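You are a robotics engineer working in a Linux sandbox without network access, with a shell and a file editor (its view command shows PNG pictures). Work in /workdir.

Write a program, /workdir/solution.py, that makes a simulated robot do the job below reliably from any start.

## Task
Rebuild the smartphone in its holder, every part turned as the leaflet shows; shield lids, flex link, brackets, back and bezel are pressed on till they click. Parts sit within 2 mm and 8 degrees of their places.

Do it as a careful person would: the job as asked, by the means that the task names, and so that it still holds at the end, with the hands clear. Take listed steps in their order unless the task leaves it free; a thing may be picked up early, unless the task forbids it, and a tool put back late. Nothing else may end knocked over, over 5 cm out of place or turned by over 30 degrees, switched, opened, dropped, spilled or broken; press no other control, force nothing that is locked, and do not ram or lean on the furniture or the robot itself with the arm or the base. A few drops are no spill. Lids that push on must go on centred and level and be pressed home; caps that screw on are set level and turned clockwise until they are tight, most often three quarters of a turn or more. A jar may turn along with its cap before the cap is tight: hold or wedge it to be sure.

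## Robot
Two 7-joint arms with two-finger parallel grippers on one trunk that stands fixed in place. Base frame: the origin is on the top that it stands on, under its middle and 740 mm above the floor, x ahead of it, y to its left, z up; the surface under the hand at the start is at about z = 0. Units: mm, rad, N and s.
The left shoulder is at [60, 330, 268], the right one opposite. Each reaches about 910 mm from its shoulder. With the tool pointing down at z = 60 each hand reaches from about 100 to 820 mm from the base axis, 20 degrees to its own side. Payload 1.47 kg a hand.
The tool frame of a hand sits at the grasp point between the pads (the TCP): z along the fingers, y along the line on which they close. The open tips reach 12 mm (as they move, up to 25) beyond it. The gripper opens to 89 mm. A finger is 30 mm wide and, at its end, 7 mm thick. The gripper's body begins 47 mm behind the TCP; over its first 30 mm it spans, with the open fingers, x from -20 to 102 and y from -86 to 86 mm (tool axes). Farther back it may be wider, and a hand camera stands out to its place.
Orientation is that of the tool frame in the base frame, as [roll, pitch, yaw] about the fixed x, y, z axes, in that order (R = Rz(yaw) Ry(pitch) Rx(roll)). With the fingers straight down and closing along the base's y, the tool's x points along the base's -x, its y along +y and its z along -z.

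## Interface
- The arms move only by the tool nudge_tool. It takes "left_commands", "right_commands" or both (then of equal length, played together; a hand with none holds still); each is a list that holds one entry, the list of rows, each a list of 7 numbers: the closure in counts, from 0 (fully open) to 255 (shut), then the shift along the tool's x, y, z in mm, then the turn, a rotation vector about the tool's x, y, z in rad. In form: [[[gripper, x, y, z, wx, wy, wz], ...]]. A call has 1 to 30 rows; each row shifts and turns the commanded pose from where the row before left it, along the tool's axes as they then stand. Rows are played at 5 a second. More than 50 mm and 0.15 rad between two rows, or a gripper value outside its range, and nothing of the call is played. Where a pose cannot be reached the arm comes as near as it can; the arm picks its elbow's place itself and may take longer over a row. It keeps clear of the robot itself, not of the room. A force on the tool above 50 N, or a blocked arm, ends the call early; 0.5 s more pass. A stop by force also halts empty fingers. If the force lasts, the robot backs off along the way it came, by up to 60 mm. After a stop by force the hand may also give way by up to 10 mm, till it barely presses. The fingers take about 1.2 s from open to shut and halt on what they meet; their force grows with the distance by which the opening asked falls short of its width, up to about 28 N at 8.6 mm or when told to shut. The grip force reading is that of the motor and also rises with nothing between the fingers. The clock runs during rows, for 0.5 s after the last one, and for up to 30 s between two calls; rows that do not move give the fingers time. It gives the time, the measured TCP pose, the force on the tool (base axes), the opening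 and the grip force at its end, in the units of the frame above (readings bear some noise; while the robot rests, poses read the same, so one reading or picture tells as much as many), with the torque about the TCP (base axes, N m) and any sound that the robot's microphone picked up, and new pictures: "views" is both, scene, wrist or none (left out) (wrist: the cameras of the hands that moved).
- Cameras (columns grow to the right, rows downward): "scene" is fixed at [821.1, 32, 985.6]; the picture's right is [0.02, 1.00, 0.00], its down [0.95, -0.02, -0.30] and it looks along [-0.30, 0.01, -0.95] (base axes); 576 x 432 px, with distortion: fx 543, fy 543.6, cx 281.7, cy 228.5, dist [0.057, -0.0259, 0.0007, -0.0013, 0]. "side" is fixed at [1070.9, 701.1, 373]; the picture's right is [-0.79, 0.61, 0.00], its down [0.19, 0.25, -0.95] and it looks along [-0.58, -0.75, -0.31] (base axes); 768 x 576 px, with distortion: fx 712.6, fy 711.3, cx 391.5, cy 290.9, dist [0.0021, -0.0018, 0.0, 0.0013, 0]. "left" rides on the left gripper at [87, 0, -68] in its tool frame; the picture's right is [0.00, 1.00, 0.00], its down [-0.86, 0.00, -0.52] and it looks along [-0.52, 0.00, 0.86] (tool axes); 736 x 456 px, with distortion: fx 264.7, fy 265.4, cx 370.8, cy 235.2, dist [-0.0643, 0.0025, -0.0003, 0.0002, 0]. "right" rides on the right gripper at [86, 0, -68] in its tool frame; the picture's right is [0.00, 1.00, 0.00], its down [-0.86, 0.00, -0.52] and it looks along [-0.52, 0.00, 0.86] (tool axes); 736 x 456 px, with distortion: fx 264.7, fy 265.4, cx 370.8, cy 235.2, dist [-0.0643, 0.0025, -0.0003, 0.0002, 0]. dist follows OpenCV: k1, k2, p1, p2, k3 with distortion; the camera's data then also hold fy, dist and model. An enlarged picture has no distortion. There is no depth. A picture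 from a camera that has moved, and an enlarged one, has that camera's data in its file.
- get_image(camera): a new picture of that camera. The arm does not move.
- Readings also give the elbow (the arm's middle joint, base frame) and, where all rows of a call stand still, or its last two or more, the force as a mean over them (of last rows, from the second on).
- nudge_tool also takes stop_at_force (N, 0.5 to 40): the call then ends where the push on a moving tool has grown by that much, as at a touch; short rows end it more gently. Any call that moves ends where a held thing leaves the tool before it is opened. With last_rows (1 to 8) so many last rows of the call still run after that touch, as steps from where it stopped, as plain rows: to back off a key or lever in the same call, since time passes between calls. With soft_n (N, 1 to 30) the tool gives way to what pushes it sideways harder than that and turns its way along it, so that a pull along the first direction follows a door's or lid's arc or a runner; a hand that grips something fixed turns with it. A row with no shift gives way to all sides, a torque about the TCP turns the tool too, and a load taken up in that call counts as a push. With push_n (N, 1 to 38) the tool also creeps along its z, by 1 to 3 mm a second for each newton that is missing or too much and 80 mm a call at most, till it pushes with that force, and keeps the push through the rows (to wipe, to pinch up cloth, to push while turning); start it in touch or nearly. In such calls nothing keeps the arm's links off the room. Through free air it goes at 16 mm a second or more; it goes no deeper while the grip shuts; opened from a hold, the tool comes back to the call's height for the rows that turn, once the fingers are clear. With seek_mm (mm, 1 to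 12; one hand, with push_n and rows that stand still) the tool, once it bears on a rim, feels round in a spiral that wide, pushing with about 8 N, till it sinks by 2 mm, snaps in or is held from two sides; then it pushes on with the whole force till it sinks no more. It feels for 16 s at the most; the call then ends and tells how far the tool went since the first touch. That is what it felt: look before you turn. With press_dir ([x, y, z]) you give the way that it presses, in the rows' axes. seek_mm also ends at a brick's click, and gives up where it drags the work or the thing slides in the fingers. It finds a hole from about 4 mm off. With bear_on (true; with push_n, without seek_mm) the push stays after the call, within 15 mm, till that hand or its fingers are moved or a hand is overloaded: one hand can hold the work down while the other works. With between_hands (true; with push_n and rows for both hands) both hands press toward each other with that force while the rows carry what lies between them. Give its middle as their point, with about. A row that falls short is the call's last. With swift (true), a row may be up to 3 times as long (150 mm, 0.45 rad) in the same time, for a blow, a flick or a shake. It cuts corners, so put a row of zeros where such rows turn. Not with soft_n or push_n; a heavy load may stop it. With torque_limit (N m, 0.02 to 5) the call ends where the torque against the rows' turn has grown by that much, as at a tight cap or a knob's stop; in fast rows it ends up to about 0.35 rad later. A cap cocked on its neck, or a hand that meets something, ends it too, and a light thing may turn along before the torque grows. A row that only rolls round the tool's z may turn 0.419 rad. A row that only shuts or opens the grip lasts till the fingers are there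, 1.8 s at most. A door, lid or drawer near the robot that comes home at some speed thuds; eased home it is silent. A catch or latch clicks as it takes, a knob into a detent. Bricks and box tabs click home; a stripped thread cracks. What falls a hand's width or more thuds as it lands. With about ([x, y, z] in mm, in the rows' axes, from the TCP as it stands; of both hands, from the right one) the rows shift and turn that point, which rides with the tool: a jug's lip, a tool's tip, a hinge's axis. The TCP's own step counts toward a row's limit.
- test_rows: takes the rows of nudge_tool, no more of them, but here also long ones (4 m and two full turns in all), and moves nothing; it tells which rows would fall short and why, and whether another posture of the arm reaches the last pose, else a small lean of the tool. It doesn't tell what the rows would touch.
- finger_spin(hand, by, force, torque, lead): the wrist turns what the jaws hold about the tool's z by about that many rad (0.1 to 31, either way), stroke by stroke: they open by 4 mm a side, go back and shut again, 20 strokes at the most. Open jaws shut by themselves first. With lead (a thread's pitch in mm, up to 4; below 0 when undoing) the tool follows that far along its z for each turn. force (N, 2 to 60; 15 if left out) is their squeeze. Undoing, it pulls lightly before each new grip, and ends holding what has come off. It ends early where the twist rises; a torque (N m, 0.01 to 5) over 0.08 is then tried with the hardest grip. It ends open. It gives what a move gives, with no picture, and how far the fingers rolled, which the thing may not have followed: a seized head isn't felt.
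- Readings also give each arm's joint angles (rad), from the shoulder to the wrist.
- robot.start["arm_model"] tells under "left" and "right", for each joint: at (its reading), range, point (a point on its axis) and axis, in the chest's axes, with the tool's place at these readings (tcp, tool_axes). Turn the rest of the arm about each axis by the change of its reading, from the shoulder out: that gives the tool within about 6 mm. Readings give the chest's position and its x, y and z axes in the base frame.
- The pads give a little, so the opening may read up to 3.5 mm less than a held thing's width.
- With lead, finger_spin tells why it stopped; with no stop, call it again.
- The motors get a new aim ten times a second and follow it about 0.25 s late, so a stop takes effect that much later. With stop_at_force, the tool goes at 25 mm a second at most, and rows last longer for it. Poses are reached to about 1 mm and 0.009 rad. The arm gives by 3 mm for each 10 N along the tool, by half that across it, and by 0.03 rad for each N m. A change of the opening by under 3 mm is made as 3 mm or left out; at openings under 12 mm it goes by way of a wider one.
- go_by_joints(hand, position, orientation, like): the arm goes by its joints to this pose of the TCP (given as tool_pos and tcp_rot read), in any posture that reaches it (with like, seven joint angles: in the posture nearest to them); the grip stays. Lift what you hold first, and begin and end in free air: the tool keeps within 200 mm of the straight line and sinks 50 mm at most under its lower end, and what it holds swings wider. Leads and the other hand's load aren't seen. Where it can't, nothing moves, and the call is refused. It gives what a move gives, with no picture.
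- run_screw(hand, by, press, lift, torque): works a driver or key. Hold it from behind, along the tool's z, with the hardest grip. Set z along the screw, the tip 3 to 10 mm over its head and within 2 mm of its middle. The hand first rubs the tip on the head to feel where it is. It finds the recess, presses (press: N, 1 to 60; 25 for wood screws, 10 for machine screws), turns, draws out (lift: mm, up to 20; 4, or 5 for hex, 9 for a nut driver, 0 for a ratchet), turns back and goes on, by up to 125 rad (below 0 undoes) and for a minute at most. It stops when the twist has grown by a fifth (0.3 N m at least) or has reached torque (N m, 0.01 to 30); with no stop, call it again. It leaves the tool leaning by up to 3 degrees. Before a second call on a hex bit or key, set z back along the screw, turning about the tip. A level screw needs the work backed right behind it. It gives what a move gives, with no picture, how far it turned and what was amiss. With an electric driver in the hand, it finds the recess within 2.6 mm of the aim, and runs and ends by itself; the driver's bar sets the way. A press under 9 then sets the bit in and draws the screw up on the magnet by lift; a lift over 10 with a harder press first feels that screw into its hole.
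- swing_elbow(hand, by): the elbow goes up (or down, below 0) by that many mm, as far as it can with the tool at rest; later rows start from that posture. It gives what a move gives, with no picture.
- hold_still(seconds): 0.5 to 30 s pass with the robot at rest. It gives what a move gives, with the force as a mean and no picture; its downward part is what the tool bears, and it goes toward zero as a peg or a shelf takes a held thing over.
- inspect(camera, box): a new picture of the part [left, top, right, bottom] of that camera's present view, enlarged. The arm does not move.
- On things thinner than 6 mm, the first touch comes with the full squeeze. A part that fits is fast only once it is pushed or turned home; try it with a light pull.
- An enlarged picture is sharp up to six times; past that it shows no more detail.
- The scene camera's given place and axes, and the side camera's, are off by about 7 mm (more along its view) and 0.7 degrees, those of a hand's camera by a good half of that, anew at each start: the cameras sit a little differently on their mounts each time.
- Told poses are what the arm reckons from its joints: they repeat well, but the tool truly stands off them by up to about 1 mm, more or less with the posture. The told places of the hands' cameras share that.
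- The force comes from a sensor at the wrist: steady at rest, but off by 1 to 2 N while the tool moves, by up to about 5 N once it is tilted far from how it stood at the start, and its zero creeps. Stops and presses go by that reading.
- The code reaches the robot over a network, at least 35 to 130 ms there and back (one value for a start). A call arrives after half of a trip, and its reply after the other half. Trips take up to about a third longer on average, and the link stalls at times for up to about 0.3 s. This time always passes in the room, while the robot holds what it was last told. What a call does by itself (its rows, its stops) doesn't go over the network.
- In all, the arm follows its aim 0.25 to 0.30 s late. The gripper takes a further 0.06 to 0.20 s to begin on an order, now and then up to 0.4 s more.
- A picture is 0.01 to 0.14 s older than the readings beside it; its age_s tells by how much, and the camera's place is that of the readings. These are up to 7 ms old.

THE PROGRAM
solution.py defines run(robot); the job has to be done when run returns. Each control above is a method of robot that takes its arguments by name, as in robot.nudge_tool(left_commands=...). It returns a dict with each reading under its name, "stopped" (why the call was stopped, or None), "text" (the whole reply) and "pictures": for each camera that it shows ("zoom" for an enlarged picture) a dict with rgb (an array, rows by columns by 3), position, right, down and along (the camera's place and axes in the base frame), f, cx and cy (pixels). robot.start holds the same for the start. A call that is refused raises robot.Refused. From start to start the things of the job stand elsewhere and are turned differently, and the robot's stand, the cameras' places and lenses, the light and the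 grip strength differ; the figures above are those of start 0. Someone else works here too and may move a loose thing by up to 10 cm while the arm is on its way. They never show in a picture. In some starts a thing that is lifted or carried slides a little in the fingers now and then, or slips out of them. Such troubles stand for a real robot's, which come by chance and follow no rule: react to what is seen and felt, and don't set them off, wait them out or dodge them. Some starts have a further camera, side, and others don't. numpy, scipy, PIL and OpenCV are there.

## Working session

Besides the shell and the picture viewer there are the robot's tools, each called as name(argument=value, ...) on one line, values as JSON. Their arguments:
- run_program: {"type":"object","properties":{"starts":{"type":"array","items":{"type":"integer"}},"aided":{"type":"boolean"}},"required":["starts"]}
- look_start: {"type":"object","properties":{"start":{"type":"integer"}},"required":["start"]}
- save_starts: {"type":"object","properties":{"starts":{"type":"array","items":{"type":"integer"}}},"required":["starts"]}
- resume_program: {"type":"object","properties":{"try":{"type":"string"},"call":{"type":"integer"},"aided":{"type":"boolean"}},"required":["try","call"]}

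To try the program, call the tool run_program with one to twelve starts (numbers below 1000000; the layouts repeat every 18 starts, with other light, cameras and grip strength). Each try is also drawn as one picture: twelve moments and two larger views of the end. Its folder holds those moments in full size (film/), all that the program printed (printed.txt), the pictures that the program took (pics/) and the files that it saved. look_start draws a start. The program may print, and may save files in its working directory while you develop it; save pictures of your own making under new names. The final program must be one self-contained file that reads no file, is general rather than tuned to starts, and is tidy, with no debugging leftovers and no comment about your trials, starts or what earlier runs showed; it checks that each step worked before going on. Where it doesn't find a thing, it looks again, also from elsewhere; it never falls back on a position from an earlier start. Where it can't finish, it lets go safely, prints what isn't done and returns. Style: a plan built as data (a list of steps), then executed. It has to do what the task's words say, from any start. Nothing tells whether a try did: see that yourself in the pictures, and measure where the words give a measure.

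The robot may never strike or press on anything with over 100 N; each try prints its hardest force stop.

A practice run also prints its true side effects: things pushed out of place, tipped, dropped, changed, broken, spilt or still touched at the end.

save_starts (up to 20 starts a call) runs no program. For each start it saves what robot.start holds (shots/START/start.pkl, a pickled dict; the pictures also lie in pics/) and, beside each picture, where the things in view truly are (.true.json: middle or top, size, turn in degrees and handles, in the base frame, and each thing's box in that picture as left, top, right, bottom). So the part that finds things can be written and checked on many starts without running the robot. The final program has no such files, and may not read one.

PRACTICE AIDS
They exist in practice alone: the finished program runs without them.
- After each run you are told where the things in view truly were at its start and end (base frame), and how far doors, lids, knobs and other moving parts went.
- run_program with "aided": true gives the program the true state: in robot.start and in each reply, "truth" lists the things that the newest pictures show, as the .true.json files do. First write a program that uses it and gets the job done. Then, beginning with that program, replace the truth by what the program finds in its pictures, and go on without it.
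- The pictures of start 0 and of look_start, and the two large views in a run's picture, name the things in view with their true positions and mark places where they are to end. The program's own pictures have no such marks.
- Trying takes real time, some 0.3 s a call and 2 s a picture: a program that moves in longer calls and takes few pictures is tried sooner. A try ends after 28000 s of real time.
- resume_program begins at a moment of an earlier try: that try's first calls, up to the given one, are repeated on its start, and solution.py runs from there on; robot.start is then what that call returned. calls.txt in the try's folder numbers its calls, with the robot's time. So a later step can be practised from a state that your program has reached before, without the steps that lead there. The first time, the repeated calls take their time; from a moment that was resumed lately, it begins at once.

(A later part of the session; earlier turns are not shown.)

```bash
cd /workdir && cat src/d_arm.py src/j_plan.py
```

```text
# ---------------------------------------------------------------- an arm and its hand

DOWN = np.diag([-1.0, 1.0, -1.0])
FULL_WIDTH, TIP_THICKNESS, RIB_THICKNESS, PAD_CORNER = 88.8, 5.7, 12.0, 13.5
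WRIST_LENGTH, REACH = 247.0, 705.0
ANGLE_STEP = np.radians(0.5)
SWIVELS = (0, -0.3, -0.6, 0.3, -0.9, 0.6, -1.2)
SAFE_HEIGHT, SAFE_ROOM, VIEWING_ROOM = 52.0, 18.0, 27.0
HOPELESS = 15.0     # a move that costs this much would run into something
SOLES = np.array([(x, side, near + share * (far - near), share, up)
                  for half, near, far, up in ((16, 0, 7, 0), (8, 7, 13, 7.5), (16, 0, 7, 8), (16, 0, 7, 16))
                  for side in SIGNS for x in np.linspace(-half, half, 21) for share in np.linspace(0, 1, 6 if up < 8 else 2)])


def tip_length(width):
    """How far the finger tips reach beyond the TCP; the fingers swing on 55 mm links."""
    return np.sqrt(55 ** 2 - (width / 2 - 8.94) ** 2) - 30.04


def tip_level(tool, width):
    """The height of the finger tips; where the hand is pitched, that of their lower corners."""
    return tool((0, 0, tip_length(width)))[2] - PAD_CORNER * max(0, abs(tool.R[2, 0]) - 0.02)


def upright(x, y, z, yaw, pitch=0.0):
    """A tool pose with the fingers down; at yaw 0 the camera is on the robot's side, and pitch lowers it."""
    return Pose((x, y, z), turn(yaw * Z) @ DOWN @ turn(-pitch * Y))


def heading(tool):
    return np.arctan2(-tool.R[0, 1], tool.R[1, 1])


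def lowest(tool):
    """The height of the hand's lowest point."""
    return min(tool([(-16, 0, 25), (16, 0, 25)])[:, 2].min(), np.min(tool(HAND[:, :3])[:, 2] - HAND[:, 3]))


def raised(tool):
    """The pose, lifted where needed to clear everything on the table."""
    return tool.moved(max(0, SAFE_HEIGHT - lowest(tool)) * Z)


def finger_blocks(tool, width):
    tip = tip_length(width)
    return [block(tool, (-x, s * (width / 2 + y0), tip - z0), (x, s * (width / 2 + y1), tip - z1))
            for s in SIGNS for x, y0, y1, z0, z1 in ((15, 0, 7, 0, 45), (8, 7, 13, 7.5, 45), (12, 0, 28, 40, 70))]


def finger_soles(width, spread_by=0.0):
    """Points on the lower faces of the fingers and their ribs (tool axes), swept as they open by spread_by."""
    x, side, y, share, up = SOLES.T
    return np.column_stack([x, side * (width / 2 + y + share * spread_by / 2), tip_length(width) - up])


def nearest_on(line, pose):
    """The pose on a chain of rows that is nearest to the given one."""
    between = [a.moved(t * (b.p - a.p), t * rotvec_of(b.R @ a.R.T))
               for a, b in zip(line, line[1:]) for t in np.linspace(0, 1, 41)]
    return min(between, key=lambda q: np.linalg.norm(q.p - pose.p) + 30 * np.linalg.norm(q.R - pose.R))


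class Arm:
    """One arm: keeps the commanded pose, plans its moves, and takes pictures with the hand's camera."""

    def __init__(self, robot, side):
        self.robot, self.side, self.reply = robot, side, robot.start
        self.chain = Chain(robot.start, side)
        self.shoulder, self.sign = self.chain.shoulder, self.chain.sign
        self.aim, self.closure, self.heard = self.pose, 0, False
        self.lens = robot.start["pictures"][side]
        axes = Rotation.from_matrix(np.column_stack([self.lens[k] for k in ("right", "down", "along")]))
        self.camera = self.pose.inv @ Pose(self.lens["position"], axes.as_matrix())
        self.zoom, self.tip_error = 1.0, 0.0
        self.leaflet = None

    def read(self, name):
        return np.array(self.reply[f"{self.side}_{name}"], float)

    @property
    def pose(self):
        return Pose(self.read("tool_pos"), Rotation.from_euler("xyz", self.read("tcp_rot")).as_matrix())

    @property
    def width(self):
        return float(self.read("width"))

    @property
    def opening(self):
        """The opening that the fingers were last told."""
        return FULL_WIDTH * (1 - self.closure / 255)

    @property
    def holding(self):
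        return self.read("grip_force") > 6 and self.width > 2

    @property
    def tip_height(self):
        return tip_level(self.pose, self.width) - self.tip_error

    def outward(self, place):
        """The yaw at which the last joint is in the middle of its range, with the camera on the far side."""
        return np.arctan2(*(place - self.shoulder)[1::-1]) + np.pi

    def stretch(self, tool):
        """By how many mm a tool pose lies beyond the arm's reach."""
        return np.linalg.norm(tool((0, 0, -WRIST_LENGTH)) - self.shoulder) - REACH

    def crowding(self, joints, room=SAFE_ROOM):
        """A cost for coming nearer to the leaflet than room."""
        lack = max(0, room - self.chain.room(joints, self.leaflet)) / 10 if self.leaflet else 0.0
        return lack ** 2 + lack ** 3

    def postures(self, tool, room=SAFE_ROOM):
        """The joint angles that reach a tool pose on the arm's own side of the table, after their cost and crowding.

        A tipped tool needs more room, as the elbow may then wander.
        """
        stretch, wrist = self.stretch(tool), tool((0, 0, -WRIST_LENGTH))
        own_side = tool.p[1] * self.sign > -220 and apart(wrist, self.shoulder * (1, -1, 1)) > 260
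        for swivel in SWIVELS if stretch < 0 and own_side else ():
            joints = self.chain.solve(tool, swivel)
            if joints is not None and self.chain.under_wrist(joints) > SAFE_HEIGHT:
                crowding = self.crowding(joints, 2 * SAFE_ROOM if tool.R[2, 2] > -0.6 else room)
                effort = 0.3 * abs(swivel) + max(0, abs(joints[6]) - 2.1) ** 2 + max(0, stretch + 60) / 100
                yield crowding + effort, crowding, joints

    def strain(self, tool, room=SAFE_ROOM):
        """The cost of the best posture for a tool pose; it is infinite out of reach."""
        best = np.inf
        for cost, crowding, _ in self.postures(tool, room):
            best = min(best, cost)
            if not crowding:
                break
        return best

    def route(self, start, end):
        """The cost and the stops of a way between two postures that neither sags nor brushes the leaflet."""
        floor = min(SAFE_HEIGHT, *(lowest(self.chain.tool(q)) for q in (start, end))) - 4
        back, middle = np.array([0, -0.12, 0, 0, 0, 0.12, 0]), (start + end) / 2
        shoulder_first = np.r_[end[0], start[1:]]
        found = []
        for vias in ([], [middle + back], [middle + 2 * back], [middle + 3.5 * back],
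                     [start + 3 * back, end + 3 * back], [shoulder_first + back]):
            stops = [start, *vias, end]
            line = [a + t * (b - a) for a, b in zip(stops, stops[1:]) for t in np.arange(1, 11) / 10]
            sag = max(0, floor - min(min(lowest(self.chain.tool(q)), self.chain.under_wrist(q)) for q in line))
            found.append((max(map(self.crowding, line)) + sag + 0.2 * len(vias), stops[1:]))
            if found[-1][0] <= self.crowding(end) + 0.4:
                break
        return min(found, key=lambda item: item[0])

    def jump(self, goal, low):
        """Go by the joints to the goal, in a posture that also suits the pose low that is to follow."""
        start, ways = self.read("joint angles"), []
        for cost, _, joints in sorted(self.postures(low), key=lambda item: item[0]):
            end = self.chain.solve(goal, joints[2])
            if end is not None and (len(ways) < 2 or cost < min(way[0] for way in ways)):
                detour, stops = self.route(start, end)
                ways += [(cost + detour, stops)] * bool(detour < HOPELESS + self.crowding(start))
        for _, stops in sorted(ways, key=lambda way: way[0]):
            if _ > 1.5: log('   jump cost', round(_, 1), stops, goal.p)  # DEV
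            try:
                for joints in stops:
                    tool = goal if joints is stops[-1] else self.chain.tool(joints)
                    self.note(self.robot.go_by_joints(
                        hand=self.side, position=tool.p.tolist(), like=joints.tolist(),
                        orientation=Rotation.from_matrix(tool.R).as_euler("xyz").tolist()))
                    self.aim = self.pose if self.reply["stopped"] else tool
                    if self.reply["stopped"]:
                        return False
                if np.abs(self.read("joint angles") - joints).max() > 0.25: log('   posture off', self.read("joint angles"), joints)  # DEV
                return True
            except self.robot.Refused:
                log('   refused', sys.exc_info()[1], start, stops)  # DEV
                continue
        raise Setback(f"the {self.side} arm has no way there")

    def travel(self, goal, low=None):
        """Go up to a height that clears everything, across, and down to the goal."""
        start, end = raised(self.aim), raised(goal)
        if np.linalg.norm(end.p - start.p) < 45 and np.linalg.norm(end.R - start.R) < 0.3:
            arrived = self.go(start, end, goal, still=2)
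        else:
            arrived = ((start.p[2] - self.aim.p[2] < 1 or self.go(start, still=0))
                       and self.jump(end, low or goal) and self.go(goal, still=2))
        if not arrived:
            raise Setback(f"the {self.side} arm was stopped: {self.reply['stopped']}")

    def note(self, reply):
        self.reply = reply
        self.heard |= "snap" in reply["text"]
        odd(reply)  # DEV

    def play(self, poses=(), still=1, openings=(), **options):
        """Go through the poses, one row each, and rest; tells whether all rows were played.

        openings gives the fingers' opening for the first rows.
        """
        poses = [*poses] or [self.aim]
        poses += poses[-1:] * still
        for i in range(0, len(poses), 30):
            rows, line = [], [self.aim, *poses[i:i + 30]]
            for number, pose in enumerate(poses[i:i + 30], i):
                if number < len(openings):
                    self.set_opening(openings[number])
                step, self.aim = self.aim.inv @ pose, pose
                rows.append([self.closure, *step.p.tolist(), *rotvec_of(step.R).tolist()])
            self.note(self.robot.nudge_tool(**{f"{self.side}_commands": [rows]}, **options))
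            if self.reply["stopped"]:
                self.aim = self.pose if "now the measured" in self.reply["text"] else nearest_on(line, self.pose)
                return False
        return True

    def go(self, *goals, stride=30.0, still=1, **options):
        """Go in straight lines through the goals."""
        poses = []
        for start, goal in zip((self.aim, *goals), goals):
            shift, rotvec = goal.p - start.p, rotvec_of(goal.R @ start.R.T)
            count = np.ceil(max(np.linalg.norm(shift) / stride, np.linalg.norm(rotvec) / 0.14) - 1e-6)
            poses += [start.moved(t * shift, t * rotvec) for t in np.arange(1, count + 1) / max(count, 1)]
        return self.play(poses, still, **options)

    def rise(self, by):
        return self.go(self.aim.moved(by * Z), still=2)

    def feel(self, by, stride=2.0):
        """Go down till something is met, and stay in touch with it; tells whether anything was.

        The force reading wavers while the arm moves, so a touch only counts if it lasts at rest.
        """
        end, free = self.aim.moved(-by * Z), self.read("force")[2]
        for _ in range(6):
            if self.aim.p[2] < end.p[2] + 0.5 or self.go(end, stride=stride, still=0, stop_at_force=2.5):
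                return False
            self.rise(-1)
            if self.read("force")[2] - free > 1.2:
                break
            log('     false touch', round(self.aim.p[2] - end.p[2], 1), round(self.read("force")[2] - free, 1))  # DEV
        return True

    def set_opening(self, width):
        """Takes effect with the next rows."""
        self.closure = int(np.clip(round(255 * (1 - width / FULL_WIDTH)), 0, 255))

    def grip(self, width):
        """Move the fingers to an opening and let them come to rest."""
        self.set_opening(width)
        self.play(still=0)
        self.play(still=2)

    def viewpoint(self, target, yaw, distance, slant, pitch=0.0, slack=15):
        """A tool pose whose camera sees the target, slant rad ahead of straight down, and slack mm within reach."""
        tool = upright(0, 0, 0, yaw, pitch)
        sight = turn(yaw * Z) @ (np.sin(slant), 0, -np.cos(slant))
        tool = raised(tool.moved(target - distance * sight - (tool @ self.camera).p))
        while self.stretch(tool) > -slack:
            tool = tool.moved(5 * unit((self.shoulder - tool.p) * (1, 1, 0)))
        return tool

    def face(self, target, yaws, distance, slant, pitch=0.0, blocks=()):
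        """Go to a viewpoint at the first of the yaws that comes easily and has the target in plain view."""
        best = np.inf, None
        for slack, (rank, yaw) in itertools.product((15, 55, 95, 135), enumerate(yaws)):
            cost = 0.25 * rank + (slack - 15) / 40
            if cost < best[0]:
                tool = self.viewpoint(target, yaw, distance, slant, pitch, slack)
                eye = tool @ self.camera
                _, down, ahead = eye.inv(target)
                hidden = any(b.crossed(np.array([target - 5 * Z]), eye.p)[0] for b in blocks)
                cost += self.strain(tool, VIEWING_ROOM) + 2 * hidden + 8 * max(0, np.arctan2(abs(down), ahead) - 0.62)
                best = min((cost, tool), best, key=lambda item: item[0])
        self.travel(best[1])

    def look(self, points, margin=10.0):
        """An enlarged picture of the room around the points."""
        q = (self.pose @ self.camera).inv(np.atleast_2d(points))
        pixels = (self.lens["cx"], self.lens["cy"]) + self.lens["f"] * q[:, :2] / np.maximum(q[:, 2:], 10)
        size = np.array(self.lens["rgb"].shape[1::-1])
        need = np.ptp(pixels, axis=0) + 2 * margin * self.lens["f"] / max(q[:, 2].min(), 10)
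        half = size / 2 * np.clip(np.max(need / size), 1 / 6, 1)
        middle = np.clip((pixels.min(0) + pixels.max(0)) / 2, half, size - half)
        box = [int(round(v)) for v in (*(middle - half), *(middle + half))]
        picture = self.robot.inspect(camera=self.side, box=box)["pictures"]["zoom"]
        return View(picture, self.pose, self.camera, self.zoom, finger_blocks(self.pose, self.width))

    def look_at(self, shape, pose, margin=12.0):
        return self.look(shape.bounds(pose).corners(), margin)


# ---------------------------------------------------------------- the plan

def make_plan(bench, stock):
    """The job as a list of steps: what each achieves, how often it is tried, and its action with the arguments."""
    def fit_part(part):
        for _ in range(3):
            if Fitter(bench, stock, part).run():
                return
            review()
        raise Setback("it does not go into its seat")

    def review():
        displaced = bench.displaced()
        for part in displaced:
            bench.seated.remove(part)
            stock.expect(part, bench.frame @ Pose(part.seat))
        for part in displaced:
            fit_part(part)

    plan = [("find the leaflet", 1, bench.find_leaflet), ("find the holder", 2, bench.find_holder)]
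    for arm in bench.arms:
        plan += [(f"gauge the {arm.side} camera", 3, bench.calibrate, arm.side),
                 (f"gauge the {arm.side} finger tips", 3, bench.gauge_tips)]
        plan += [("survey the table", 2, stock.survey, y) for y in STATIONS if y * arm.sign > 0]
    for panel in LEAFLET:
        plan += [(f"fit the {part.name}", 1, fit_part, part) for part in panel]
        if BACK not in panel and BEZEL not in panel:
            plan.append(("check the parts in the frame", 1, review))
    return plan


def carry_out(step):
    """Gives what went wrong at the last try, or None when the step is done."""
    _, tries, action, *arguments = step
    trouble = None
    for _ in range(tries):
        try:
            return action(*arguments)
        except Setback as setback:
            trouble = setback
            log('STEP SETBACK', setback)  # DEV
    return trouble


def withdraw(bench):
    """Set down whatever a hand holds, and park both."""
    for arm in sorted(bench.arms, key=lambda each: each is not bench.arm):
        if arm.holding:
            arm.feel(arm.tip_height + 2)
            arm.grip(arm.width + 6)
        try:
            bench.park(arm)
        except Setback:
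            arm.rise(100)


def run(robot):
    bench = Bench(robot)
    plan = make_plan(bench, Stock(bench))
    for number, step in enumerate(plan):
        trouble = carry_out(step)
        if trouble:
            print(f"Could not {step[0]}: {trouble}.")
            print("Not done:", "; ".join(dict.fromkeys(later[0] for later in plan[number:])))
            break
    else:
        print("The phone is rebuilt.")
    withdraw(bench)
```

```bash
cd /workdir && ls runs | tail -30 && grep -n -i "ringer" runs/051_start86/log.txt | head -20 && n=$(grep -n "== ringer" runs/051_start86/log.txt | head -1 | cut -d: -f1) && sed -n "$n,+40p" runs/051_start86/log.txt | cut -c1-260
```

```text
047_start2
047_start4
047_start6
048_start16
049_start66
049_start67
049_start68
049_start69
049_start70
049_start71
049_start72
049_start73
049_start74
049_start75
049_start76
049_start77
050_start71
051_start78
051_start79
051_start80
051_start81
051_start82
051_start83
051_start84
051_start85
051_start86
051_start87
051_start88
051_start89
052_start90
14:[2]survey 110 9 [('main came', ([616., 153.]), (0.9)), ('silver br', ([465., 190.]), (0.89)), ('black bra', ([401., 190.]), (0.83)), ('charging ', ([546., 190.]), (0.79)), ('ringer', ([682.,  85.]), (0.78)), ('flex link', ([290., 175.]), (0.61)), ('small shi', ([604., 189.]), (0.53)), ('back', ([483.,  48.]), (0.36)), ('main boar', ([294., 152.]), (0.32))]
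266:== ringer 749.9
267:[131][132]  close ringer [681.94  84.73   5.45] [('ringer', ([683.66,  84.92,   2.79]), 0, (0.86), 0.0)]
277:== ringer 775.6
279:[136][137][138]  close ringer [581.83  51.18  34.62] [('ringer', ([573.45,  39.72,  22.1 ]), 180, (0.12), 0.0)]
280:[139][140][141]  close ringer [571.51  48.96  19.69] [('ringer', ([573.47,  62.65,  20.13]), 135, (0.09), 0.0)]
282:[143][144][145]  close ringer [581.23  53.33  34.97] [('ringer', ([573.58,  39.6 ,  25.78]), 180, (0.11), 0.0)]
283:[146]survey 86.46668789504493 59 [('silver br', ([465., 190.]), (0.89)), ('black bra', ([401., 190.]), (0.83)), ('ringer', ([603., 191.]), (0.32))]
284:[151][152][153]  close ringer [545.19 187.91   9.16] [('large shi', ([545.7 , 188.35,   4.91]), 180, (0.38), (0.0)), ('ringer', ([543.95, 202.12,  11.73]), 75, (0.06), 0.0)]
286:[155][156][157]  close ringer [424.38  72.62  34.79] [('ringer', ([421.69,  73.45,  28.64]), 180, (0.14), 0.0)]
287:[158][159][160]  close ringer [477.09  73.7   20.28] [('ringer', ([480.08,  71.56,  28.97]), 106, (0.1), 0.0)]
288:[161][162][163]  close ringer [428.01  31.43  35.91] [('ringer', ([426.42,  31.04,  34.88]), 159, (0.35), 0.0)]
289:[164][165][166]  close ringer [541.07  29.79  34.81] [('ringer', ([542.16,  29.43,  33.11]), 180, (0.25), 0.0)]
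290:[167][168][169]  close ringer [518.75  70.99  34.61] [('ringer', ([520.29,  73.34,  32.51]), 137, (0.29), 0.0)]
292:[174][175][176]  close ringer [545.54 188.32   7.68] [('large shi', ([544.82, 189.89,   7.52]), 144, (0.41), (0.25)), ('ringer', ([544.59, 201.44,   5.75]), 88, (0.06), 0.0)]
293:[177]survey -110 63 [('antenna', ([ 354., -179.]), (0.96)), ('small shi', ([ 611., -141.]), (0.91)), ('large shi', ([612., -80.]), (0.85)), ('battery', ([ 566., -220.]), (0.68)), ('main boar', ([ 531., -121.]), (0.65)), ('ringer', ([ 456., -151.]), (0.37))]
294:[185][186][187]  close ringer [ 526.05 -108.52    7.91] [('main boar', ([ 530.17, -120.37,   16.  ]), 0, (0.78), 0.0)]
295:[188][189][190]  close ringer [ 455.75 -151.41    6.19] [('ringer', ([ 455.12, -149.49,   10.35]), 0, (0.27), 0.0)]
296:[191][192][193]  close ringer [393.92 -90.27   3.28] [('ringer', ([395.32, -88.76,  10.14]), 180, (0.3), 0.25)]
298:[199][200][201]  close ringer [455.35 -90.52   5.74] [('ringer', ([455.19, -90.01,  11.06]), 0, (0.19), 0.0)]
== ringer 749.9
[131][132]  close ringer [681.94  84.73   5.45] [('ringer', ([683.66,  84.92,   2.79]), 0, (0.86), 0.0)]
 choose left costs [1.96, 12.74] 1.66 w 13.0 tool [ 3.34  4.71 25.61] [160.   82.3   0.1] seat False lift 0.0 0.0 tips False
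[133][134]  refit [-0.26 -0.02  0.  ] 0.94
  touch True 0.27 [ 0.  -0.1  2.4]
  depth error 0.38
  shut 20.0 20.8 [-0.2  0.   2.6]
 aside 7.38 [634.2   87.15  29.43] [176.4 -35.7   0. ] [-0.  0. -0.]
      TEXT 772.1 stopped (left hand): the held thing left the tool; the commanded pose is now the measured one
SETBACK the left arm was stopped: stopped (left hand): the held thing left the tool; the commanded pose is now the measured one
      TEXT 773.4 heard: thud
== ringer 775.6
[135]comb [653.95  86.47   4.25] [(([582.,  51.,  35.]), 140, (0.78), 0.0), (([582.,  51.,  35.]), 140, (0.77), 0.0), (([577.,  49.,  19.]), 69, (0.76), 0.0), (([577.,  49.,  18.]), 111, (0.75), 0.0), (([575.,  50.,  21.]), 145, (0.72), 0.0)]
[136][137][138]  close ringer [581.83  51.18  34.62] [('ringer', ([573.45,  39.72,  22.1 ]), 180, (0.12), 0.0)]
[139][140][141]  close ringer [571.51  48.96  19.69] [('ringer', ([573.47,  62.65,  20.13]), 135, (0.09), 0.0)]
[142]comb [653.95  86.47   4.25] [(([581.,  53.,  35.]), 131, (0.81), 0.0), (([577.,  49.,  19.]), 118, (0.73), 0.0), (([575.,  49.,  21.]), 35, (0.66), 0.0), (([576.,  49.,  21.]), 35, (0.64), 0.0), (([581.,  53.,  33.]), 37, (0.61), 0.0)]
[143][144][145]  close ringer [581.23  53.33  34.97] [('ringer', ([573.58,  39.6 ,  25.78]), 180, (0.11), 0.0)]
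[146]survey 86.46668789504493 59 [('silver br', ([465., 190.]), (0.89)), ('black bra', ([401., 190.]), (0.83)), ('ringer', ([603., 191.]), (0.32))]
[151][152][153]  close ringer [545.19 187.91   9.16] [('large shi', ([545.7 , 188.35,   4.91]), 180, (0.38), (0.0)), ('ringer', ([543.95, 202.12,  11.73]), 75, (0.06), 0.0)]
[154]comb [485.26  49.97   4.25] [(([424.,  73.,  35.]), 157, (0.67), 0.0), (([428.,  72.,  35.]), 114, (0.62), 0.0), (([427.,  70.,  38.]), 55, (0.57), 0.0), (([427.,  70.,  38.]), 54, (0.56), 0.0), (([477.,  74.,  20.]), 128, (0.55), 0.0)]
[155][156][157]  close ringer [424.38  72.62  34.79] [('ringer', ([421.69,  73.45,  28.64]), 180, (0.14), 0.0)]
[158][159][160]  close ringer [477.09  73.7   20.28] [('ringer', ([480.08,  71.56,  28.97]), 106, (0.1), 0.0)]
[161][162][163]  close ringer [428.01  31.43  35.91] [('ringer', ([426.42,  31.04,  34.88]), 159, (0.35), 0.0)]
[164][165][166]  close ringer [541.07  29.79  34.81] [('ringer', ([542.16,  29.43,  33.11]), 180, (0.25), 0.0)]
[167][168][169]  close ringer [518.75  70.99  34.61] [('ringer', ([520.29,  73.34,  32.51]), 137, (0.29), 0.0)]
[170]survey 110 59 [('silver br', ([465., 190.]), (0.89)), ('black bra', ([401., 190.]), (0.8))]
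[174][175][176]  close ringer [545.54 188.32   7.68] [('large shi', ([544.82, 189.89,   7.52]), 144, (0.41), (0.25)), ('ringer', ([544.59, 201.44,   5.75]), 88, (0.06), 0.0)]
[177]survey -110 63 [('antenna', ([ 354., -179.]), (0.96)), ('small shi', ([ 611., -141.]), (0.91)), ('large shi', ([612., -80.]), (0.85)), ('battery', ([ 566., -220.]), (0.68)), ('main boar', ([ 531., -121.]), (0.65)), ('ringer', ([ 456., -151.]), (0.37))]
[185][186][187]  close ringer [ 526.05 -108.52    7.91] [('main boar', ([ 530.17, -120.37,   16.  ]), 0, (0.78), 0.0)]
[188][189][190]  close ringer [ 455.75 -151.41    6.19] [('ringer', ([ 455.12, -149.49,   10.35]), 0, (0.27), 0.0)]
[191][192][193]  close ringer [393.92 -90.27   3.28] [('ringer', ([395.32, -88.76,  10.14]), 180, (0.3), 0.25)]
[194]survey 330 59 [('back', ([455., 370.]), (0.89)), ('vibration', ([562., 394.]), (0.82)), ('flex link', ([480., 260.]), (0.79)), ('bezel', ([596., 380.]), (0.62))]
[199][200][201]  close ringer [455.35 -90.52   5.74] [('ringer', ([455.19, -90.01,  11.06]), 0, (0.19), 0.0)]
[202]survey -330 58 [('fingerpri', ([ 418., -242.]), (0.96)), ('battery', ([ 566., -220.]), (0.68))]
[207]comb [653.95  86.47   4.25] [(([577.,  50.,  18.]), 68, (0.75), 0.0), (([577.,  50.,  18.]), 112, (0.75), 0.0), (([582.,  52.,  35.]), 140, (0.74), 0.0), (([575.,  50.,  20.]), 144, (0.74), 0.0), (([571.,  50.,  19.]), 113, (0.65), 0.0)]
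[208][209][210]  close ringer [582.02  51.53  35.02] [('ringer', ([573.83,  37.8 ,  26.21]), 180, (0.12), 0.0)]
[211][212][213]  close ringer [571.5   49.57  19.5 ] [('ringer', ([574.3 ,  49.18,  24.3 ]), 0, (0.0), 0.0)]
[214]comb [653.95  86.47   4.25] [(([575.,  49.,  20.]), 35, (0.66), 0.0), (([585.,  53.,  34.]), 137, (0.62), 0.0), (([575.,  49.,  20.]), 35, (0.61), 0.0), (([581.,  53.,  33.]), 37, (0.59), 0.0), (([577.,  49.,  19.]), 118, (0.58), 0.0)]
[215][216][217]  close ringer [575.2   48.74  20.27] [('ringer', ([573.99,  49.13,  23.47]), 0, (0.0), 0.0)]
[218][219][220]  close ringer [584.67  53.2   34.3 ] [('ringer', ([573.91,  40.31,  24.78]), 180, (0.1), 0.0)]
[221]survey 86.46668789504493 59 [('silver br', ([465., 190.]), (0.89)), ('black bra', ([401., 190.]), (0.8))]
```

```bash
cd /workdir && cat src/h_stock.py
```

```text
# ---------------------------------------------------------------- the loose parts

LIKELY, SURE, MARKED = 0.3, 0.5, 0.4
PATCH = 85


class Stock:
    """Finds the loose parts: a survey from high above gives leads, and a close look settles each of them."""

    def __init__(self, bench):
        self.bench = bench
        self.leads, self.spots, self.bare = [], [], []
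        self.stands, self.whereabouts, self.fixtures, self.doubted = {}, {}, [], []
        self.strict, self.elusive, self.wary = True, None, 0

    @property
    def wanted(self):
        return [part for part in PARTS if part not in self.bench.seated]

    @property
    def posts(self):
        return [post for part, pose in self.stands.items() for post in part.stand(pose)]

    def blocks(self, without):
        return self.posts + [b for part, lead in sort_out(self.leads).items() if part is not without and lead.score > SURE
                             for b in part.shape.blocks(lead.pose)]

    def forget(self, part):
        self.leads = [lead for lead in self.leads if lead.part is not part]

    def expect_near(self, part, place):
        """The part has left the place where it lay and is now somewhere round this one."""
        self.forget(part)
        self.whereabouts[part] = place

    def expect(self, part, pose):
        self.expect_near(part, pose.p)
        self.leads.append(Sighting(part, pose, 0.9))

    def clear(self, sighting):
        """Forget what was seen where the sighting is."""
        self.leads = [lead for lead in self.leads if not lead.rivals(sighting)]
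        self.spots = [(place, view) for place, view in self.spots if not sighting.covers(place)]

    def note_stand(self, sighting):
        """If the part lies on a stand, that will stay behind, and the part may fall beside it."""
        part, pose = sighting.part, sighting.pose
        if abs(pose.p[2] - STAND_HEIGHT - self.bench.mat) < 2 and pose.tilt < 0.07 and not self.bench.on_holder(pose.p):
            self.stands.setdefault(part, pose)
            self.whereabouts[part] = pose.p
            self.fixtures = [place for place in self.fixtures if not sighting.covers(place)]

    def take(self, sighting):
        """The part has been picked up."""
        self.clear(sighting)
        self.doubted, self.elusive = [], None
        self.fixtures = [place for place in self.fixtures if not sighting.covers(place)]
        self.expect(sighting.part, sighting.pose)

    def astray(self, place):
        """How far a place lies outside the inner part of the mat."""
        hull = cv2.convexHull(np.float32([spot[:2] for spot, _ in self.bare] or [self.bench.frame.p[:2]]))
        return max(0, -cv2.pointPolygonTest(hull, place[:2].tolist(), True))

    def may_be_stand(self, sighting):
        """Whether an empty stand may be what was seen; they are pale, and they stay where they are."""
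        place = sighting.middle
        if sighting.part.large or sighting.pose.tilt < 1 or sighting.marks > MARKED or self.astray(place) > 15:
            return False
        if sighting.part in self.whereabouts:
            return (any(apart(place, fixture) < 8 for fixture in self.fixtures)
                    or any(post.distance(place) < 4 for post in self.posts))
        return abs(sighting.span[1] - STAND_HEIGHT - self.bench.mat) < 2.5

    def doubt(self, sighting):
        """What speaks against a sighting: that it has led to nothing, or that it may be a stand."""
        failures = sum(apart(sighting.middle, other) < 6 for other in self.doubted)
        return 0.25 * self.may_be_stand(sighting) + 0.05 * min(3, failures) if self.strict else 0.015 * failures

    def survey(self, y):
        """Note the large parts, the small things and the bare places in the strip of table across y."""
        bench = self.bench
        arm = bench.use(bench.arms[int(y < 0)])
        view = bench.overview(y, STRIP + 30)
        middle, half = np.array([(NEAR + FAR) / 2, y, bench.mat]), np.array([(FAR - NEAR) / 2, STRIP + 5])
        self.leads = [lead for lead in self.leads if abs(lead.middle[1] - y) > STRIP - 10]
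        self.spots, self.bare = ([item for item in items if abs(item[0][1] - y) > STRIP] for items in (self.spots, self.bare))
        for part in self.wanted:
            if part.large:
                self.leads += recognise([view], part, middle + (STAND_HEIGHT + part.shape.middle[2]) * Z, half - (20, 0))
        plan = Plan(view, middle + 4 * Z, half + 25, 1.0)
        self.bare += [(place, room) for place, room in plan.bare(12) if abs(place[1] - y) <= STRIP]
        known = FRAME.blocks(bench.frame) + [part.shape.bounds(lead.pose) for part, lead in sort_out(self.leads).items()
                                             if part.large and lead.score > 0.65]
        places = [place for place in plan.spots(known) if np.all(np.abs(place - middle)[:2] < half)
                  and not (bench.on_holder(place) or bench.behind_leaflet(place))]
        places.sort(key=lambda place: place[1])
        self.fixtures += [] if self.whereabouts else places
        keep('over', view, y=y, spots=np.array(places), bare=self.bare)  # DEV
        while places:
            group = places[:1]
            for place in sorted(places[1:], key=lambda other: apart(other, group[0])):
                if np.all(np.ptp([*group, place], axis=0)[:2] < (135, 70)):
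                    group.append(place)
            places = [place for place in places if not any(place is member for member in group)]
            zoom = arm.look(group, 22)
            keep('zoom', zoom, y=y, spots=np.array(group))  # DEV
            self.spots += [(place, zoom) for place in group]
            self.leads += [lead for place in group for part in self.wanted if not part.large
                           for lead in self.guess(part, place, zoom, LEVEL)]
        self.leads = [lead for lead in self.leads if lead.score > LIKELY]
        log('survey', y, len(self.spots), [(l.part.name[:9], l.middle[:2].round(), round(l.score, 2)) for l in sort_out(self.leads).values() if abs(l.middle[1] - y) < 115])  # DEV

    def guess(self, part, place, view, band):
        """Leads for a part at a spot, on the mat or, if it is of the kind that comes on one, on a stand."""
        height = self.bench.mat + STAND_HEIGHT * (part.clicks or part.turns == 1) + part.shape.middle[2]
        return recognise([view], part, np.array([*place[:2], height]), max(12, part.shape.radius), band)

    def comb(self, part, place, spin=0.0):
        """Search the patch round a place, on the mat and on the holder, for a part that lies any way up."""
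        bench = self.bench
        arm = bench.arm_for(place[1])
        arm.set_opening(FULL_WIDTH)
        place = np.array([*place[:2], bench.mat])
        arm.face(place, arm.outward(place) + spin + np.array([0, -0.8, 0.8, -1.6, 1.6]), 230 + part.shape.radius, 0.15)
        view = arm.look([place], PATCH + part.shape.radius)
        heights = (0, 12, FRAME_HEIGHT + 2) if bench.on_holder(place, PATCH) else (0,)
        leads = [lead for height in heights for band in (LEVEL, *ASKEW)
                 for lead in recognise([view], part, place + (height + part.shape.middle[2]) * Z, PATCH, band, tries=3)
                 if lead.score > LIKELY and not bench.mistaken(lead)
                 and bench.on_holder(lead.middle, 10 if height else -10) == bool(height)]
        self.leads += [replace(lead, score=lead.score - apart(lead.middle, place) / 1000) for lead in leads]
        keep('comb', view, part=part.name, place=place)  # DEV
        log('comb', place, [(l.middle.round(), round(np.degrees(l.pose.tilt)), round(l.score, 2), self.doubt(l)) for l in sorted(leads, key=lambda l: -l.score)[:5]])  # DEV

    def searches(self, part, last):
        """Ever wider searches for a part that was last seen at a place."""
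        lines = [line for stations in (STATIONS, OTHER_STATIONS) for line in sorted(stations, key=lambda y: abs(y - last[1]))]
        patches = [(x, y) for x in np.linspace(NEAR + 70, FAR - 70, 3) for y in np.arange(-560, 561, 160)]
        return [*(partial(self.comb, part, last, spin) for spin in (0, 1.5) if part in self.whereabouts),
                partial(self.survey, np.clip(last[1], -550, 550)), partial(self.comb, part, self.bench.frame.p),
                *(partial(self.survey, line) for line in lines[:6]),
                *(partial(self.comb, part, patch) for patch in sorted(patches, key=partial(apart, last))[:6]),
                *(partial(self.survey, line) for line in lines[6:]),
                *(partial(self.comb, part, patch, 1.5) for patch in sorted(patches, key=partial(apart, last)))]

    def seek(self, part, wary):
        """The part's sighting from near by and the views behind it, or None; wary counts the setbacks in a row."""
        lead = max((lead for lead in self.leads if lead.part is part), key=lambda lead: lead.score, default=None)
        trusted = lead and lead.score > 0.65
        last = lead.middle if trusted else self.whereabouts.get(part, lead.middle if lead else self.bench.frame.p)
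        self.wary, self.strict, tried = wary, part is not self.elusive, []
        found = self.follow(part, SURE, 1 if trusted else 3)
        if not (found or trusted or part in self.whereabouts):
            found = self.follow_odd(part, tried)
        searches = self.searches(part, last)
        for strict, search in [(True, search) for search in searches[:8 * self.strict]] + [(False, s) for s in searches]:
            if found:
                break
            self.strict, self.elusive = strict, None if strict else part
            with suppress(Setback):
                search()
            found = self.follow(part, SURE) or self.follow_odd(part, tried)
        return found

    def follow_odd(self, part, tried):
        """Try the spots that nothing else explains for the part lying askew."""
        known = [lead for lead in sort_out(self.leads).values() if lead.score > 0.65]
        for place, view in self.spots:
            old = part in self.whereabouts and any(apart(place, fixture) < 3 for fixture in self.fixtures)
            if not (old or any(place is other for other in tried) or any(lead.covers(place, -1) for lead in known)):
                tried.append(place)
                self.leads += [lead for band in ASKEW for lead in self.guess(part, place, view, band)]
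        return self.follow(part, LIKELY)

    def follow(self, part, least, count=3):
        """Look closely at the part's best leads."""
        def promise(lead):
            rival = max((other.score for other in self.leads if other.part is not part and other.rivals(lead)), default=0)
            return lead.score - self.doubt(lead) - max(0, rival - lead.score) * (1 if self.strict else 0.4)

        for _ in range(count):
            lead = max((lead for lead in self.leads if lead.part is part), key=promise, default=None)
            if not lead or promise(lead) < least:
                return None
            with suppress(Setback):
                found = self.close_up(lead)
                if found:
                    return found

    def identify(self, views, parts, place, blocks, askew):
        """The best sighting of each part at a place; one lies face up if its marks show, and none lies below the table."""
        floor = self.bench.mat * self.bench.on_holder(place, 40)
        sightings = [sighting for part in parts for band in (LEVEL, *ASKEW * askew)
                     for sighting in recognise(views, part, place, 14, band, blocks, 3, floor)
                     if not self.bench.mistaken(sighting)]
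        proven = [s for s in sightings if s.marks > MARKED and s.score > SURE]
        weighed = []
        for s in sightings:
            blank = s.marks <= MARKED and s.pose.tilt < 1
            outdone = any(p.part is s.part and (p.pose.tilt < 1 or p.score > s.score - 0.15) for p in proven)
            sunk = floor - 1.5 - s.span[0]
            odd = s.pose.tilt > 0.03 and (s.pose.tilt < 3.11 or bool(s.part.shape.marks))
            if s in proven or not (blank or outdone):
                weighed.append(replace(s, score=s.score - 0.08 * odd - 0.04 * max(0, sunk)))
        return sort_out(weighed)

    def close_up(self, lead):
        """Settle what lies at a lead; gives the sighting and the views if it is the lead's part."""
        bench, part, place = self.bench, lead.part, lead.middle
        rivals = {part} | {other.part for other in self.leads if other.rivals(lead) and other.score > 0.4}
        self.leads = [other for other in self.leads if other.part is not part or not other.rivals(lead)]
        arm = bench.arm_for(place[1])
        arm.set_opening(min(FULL_WIDTH, 30 + part.shape.radius))
        blocks = bench.built(bench.frame) if bench.on_holder(place, 30) else []
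        yaws = arm.outward(place) + np.roll([0, 0.8, -0.8, 1.6, -1.6, 2.4, -2.4], -(self.wary % 5))
        views, found = [], {}
        for slant in (0, 0.55, 0.55):
            arm.face(place, yaws, 140 + 40 * slant + part.shape.radius, slant, blocks=blocks)
            views.append(arm.look([place], part.shape.radius + 25))
            keep('close', views[-1], part=part.name, P=lead.pose)  # DEV
            if len(views) > 1 + bool(self.wary or not part.shape.marks):
                found = self.identify(views, rivals, place, blocks, len(views) > 2)
                log('  close', part.name, place, [(s.part.name[:9], s.middle, round(np.degrees(s.pose.tilt)), round(s.score, 2), self.doubt(s)) for s in found.values()])  # DEV
                if part in found and found[part].score > 0.76:
                    break
            now = arm.outward(place) + wrap(heading(arm.aim) - arm.outward(place))
            yaws = now + (np.array([1.2, -1.2, 0.7, -0.7]) if slant else np.array([0, 0.8, -0.8, 1.6, -1.6]))
        found = {s.part: s for s in found.values() if s.score - self.doubt(s) > SURE - 0.07 * (not self.strict)}
        for sighting in found.values():
            self.clear(sighting)
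        self.leads += [replace(s, score=s.score + 0.3) for s in found.values()]
        return (found[part], views) if part in found else None

    def bare_places(self, part, near, lane):
        """Places where the part can be set down with a lane of that length round it, the best first."""
        others = self.blocks(part) + FRAME.blocks(self.bench.frame)
        need = part.shape.radius + 28 + lane
        rated = [(max(0, need - min(room, *(b.distance(place) for b in others))) / 4 + apart(place, near) / 150, place)
                 for place, room in self.bare]
        return sorted(rated, key=lambda item: item[0])
```

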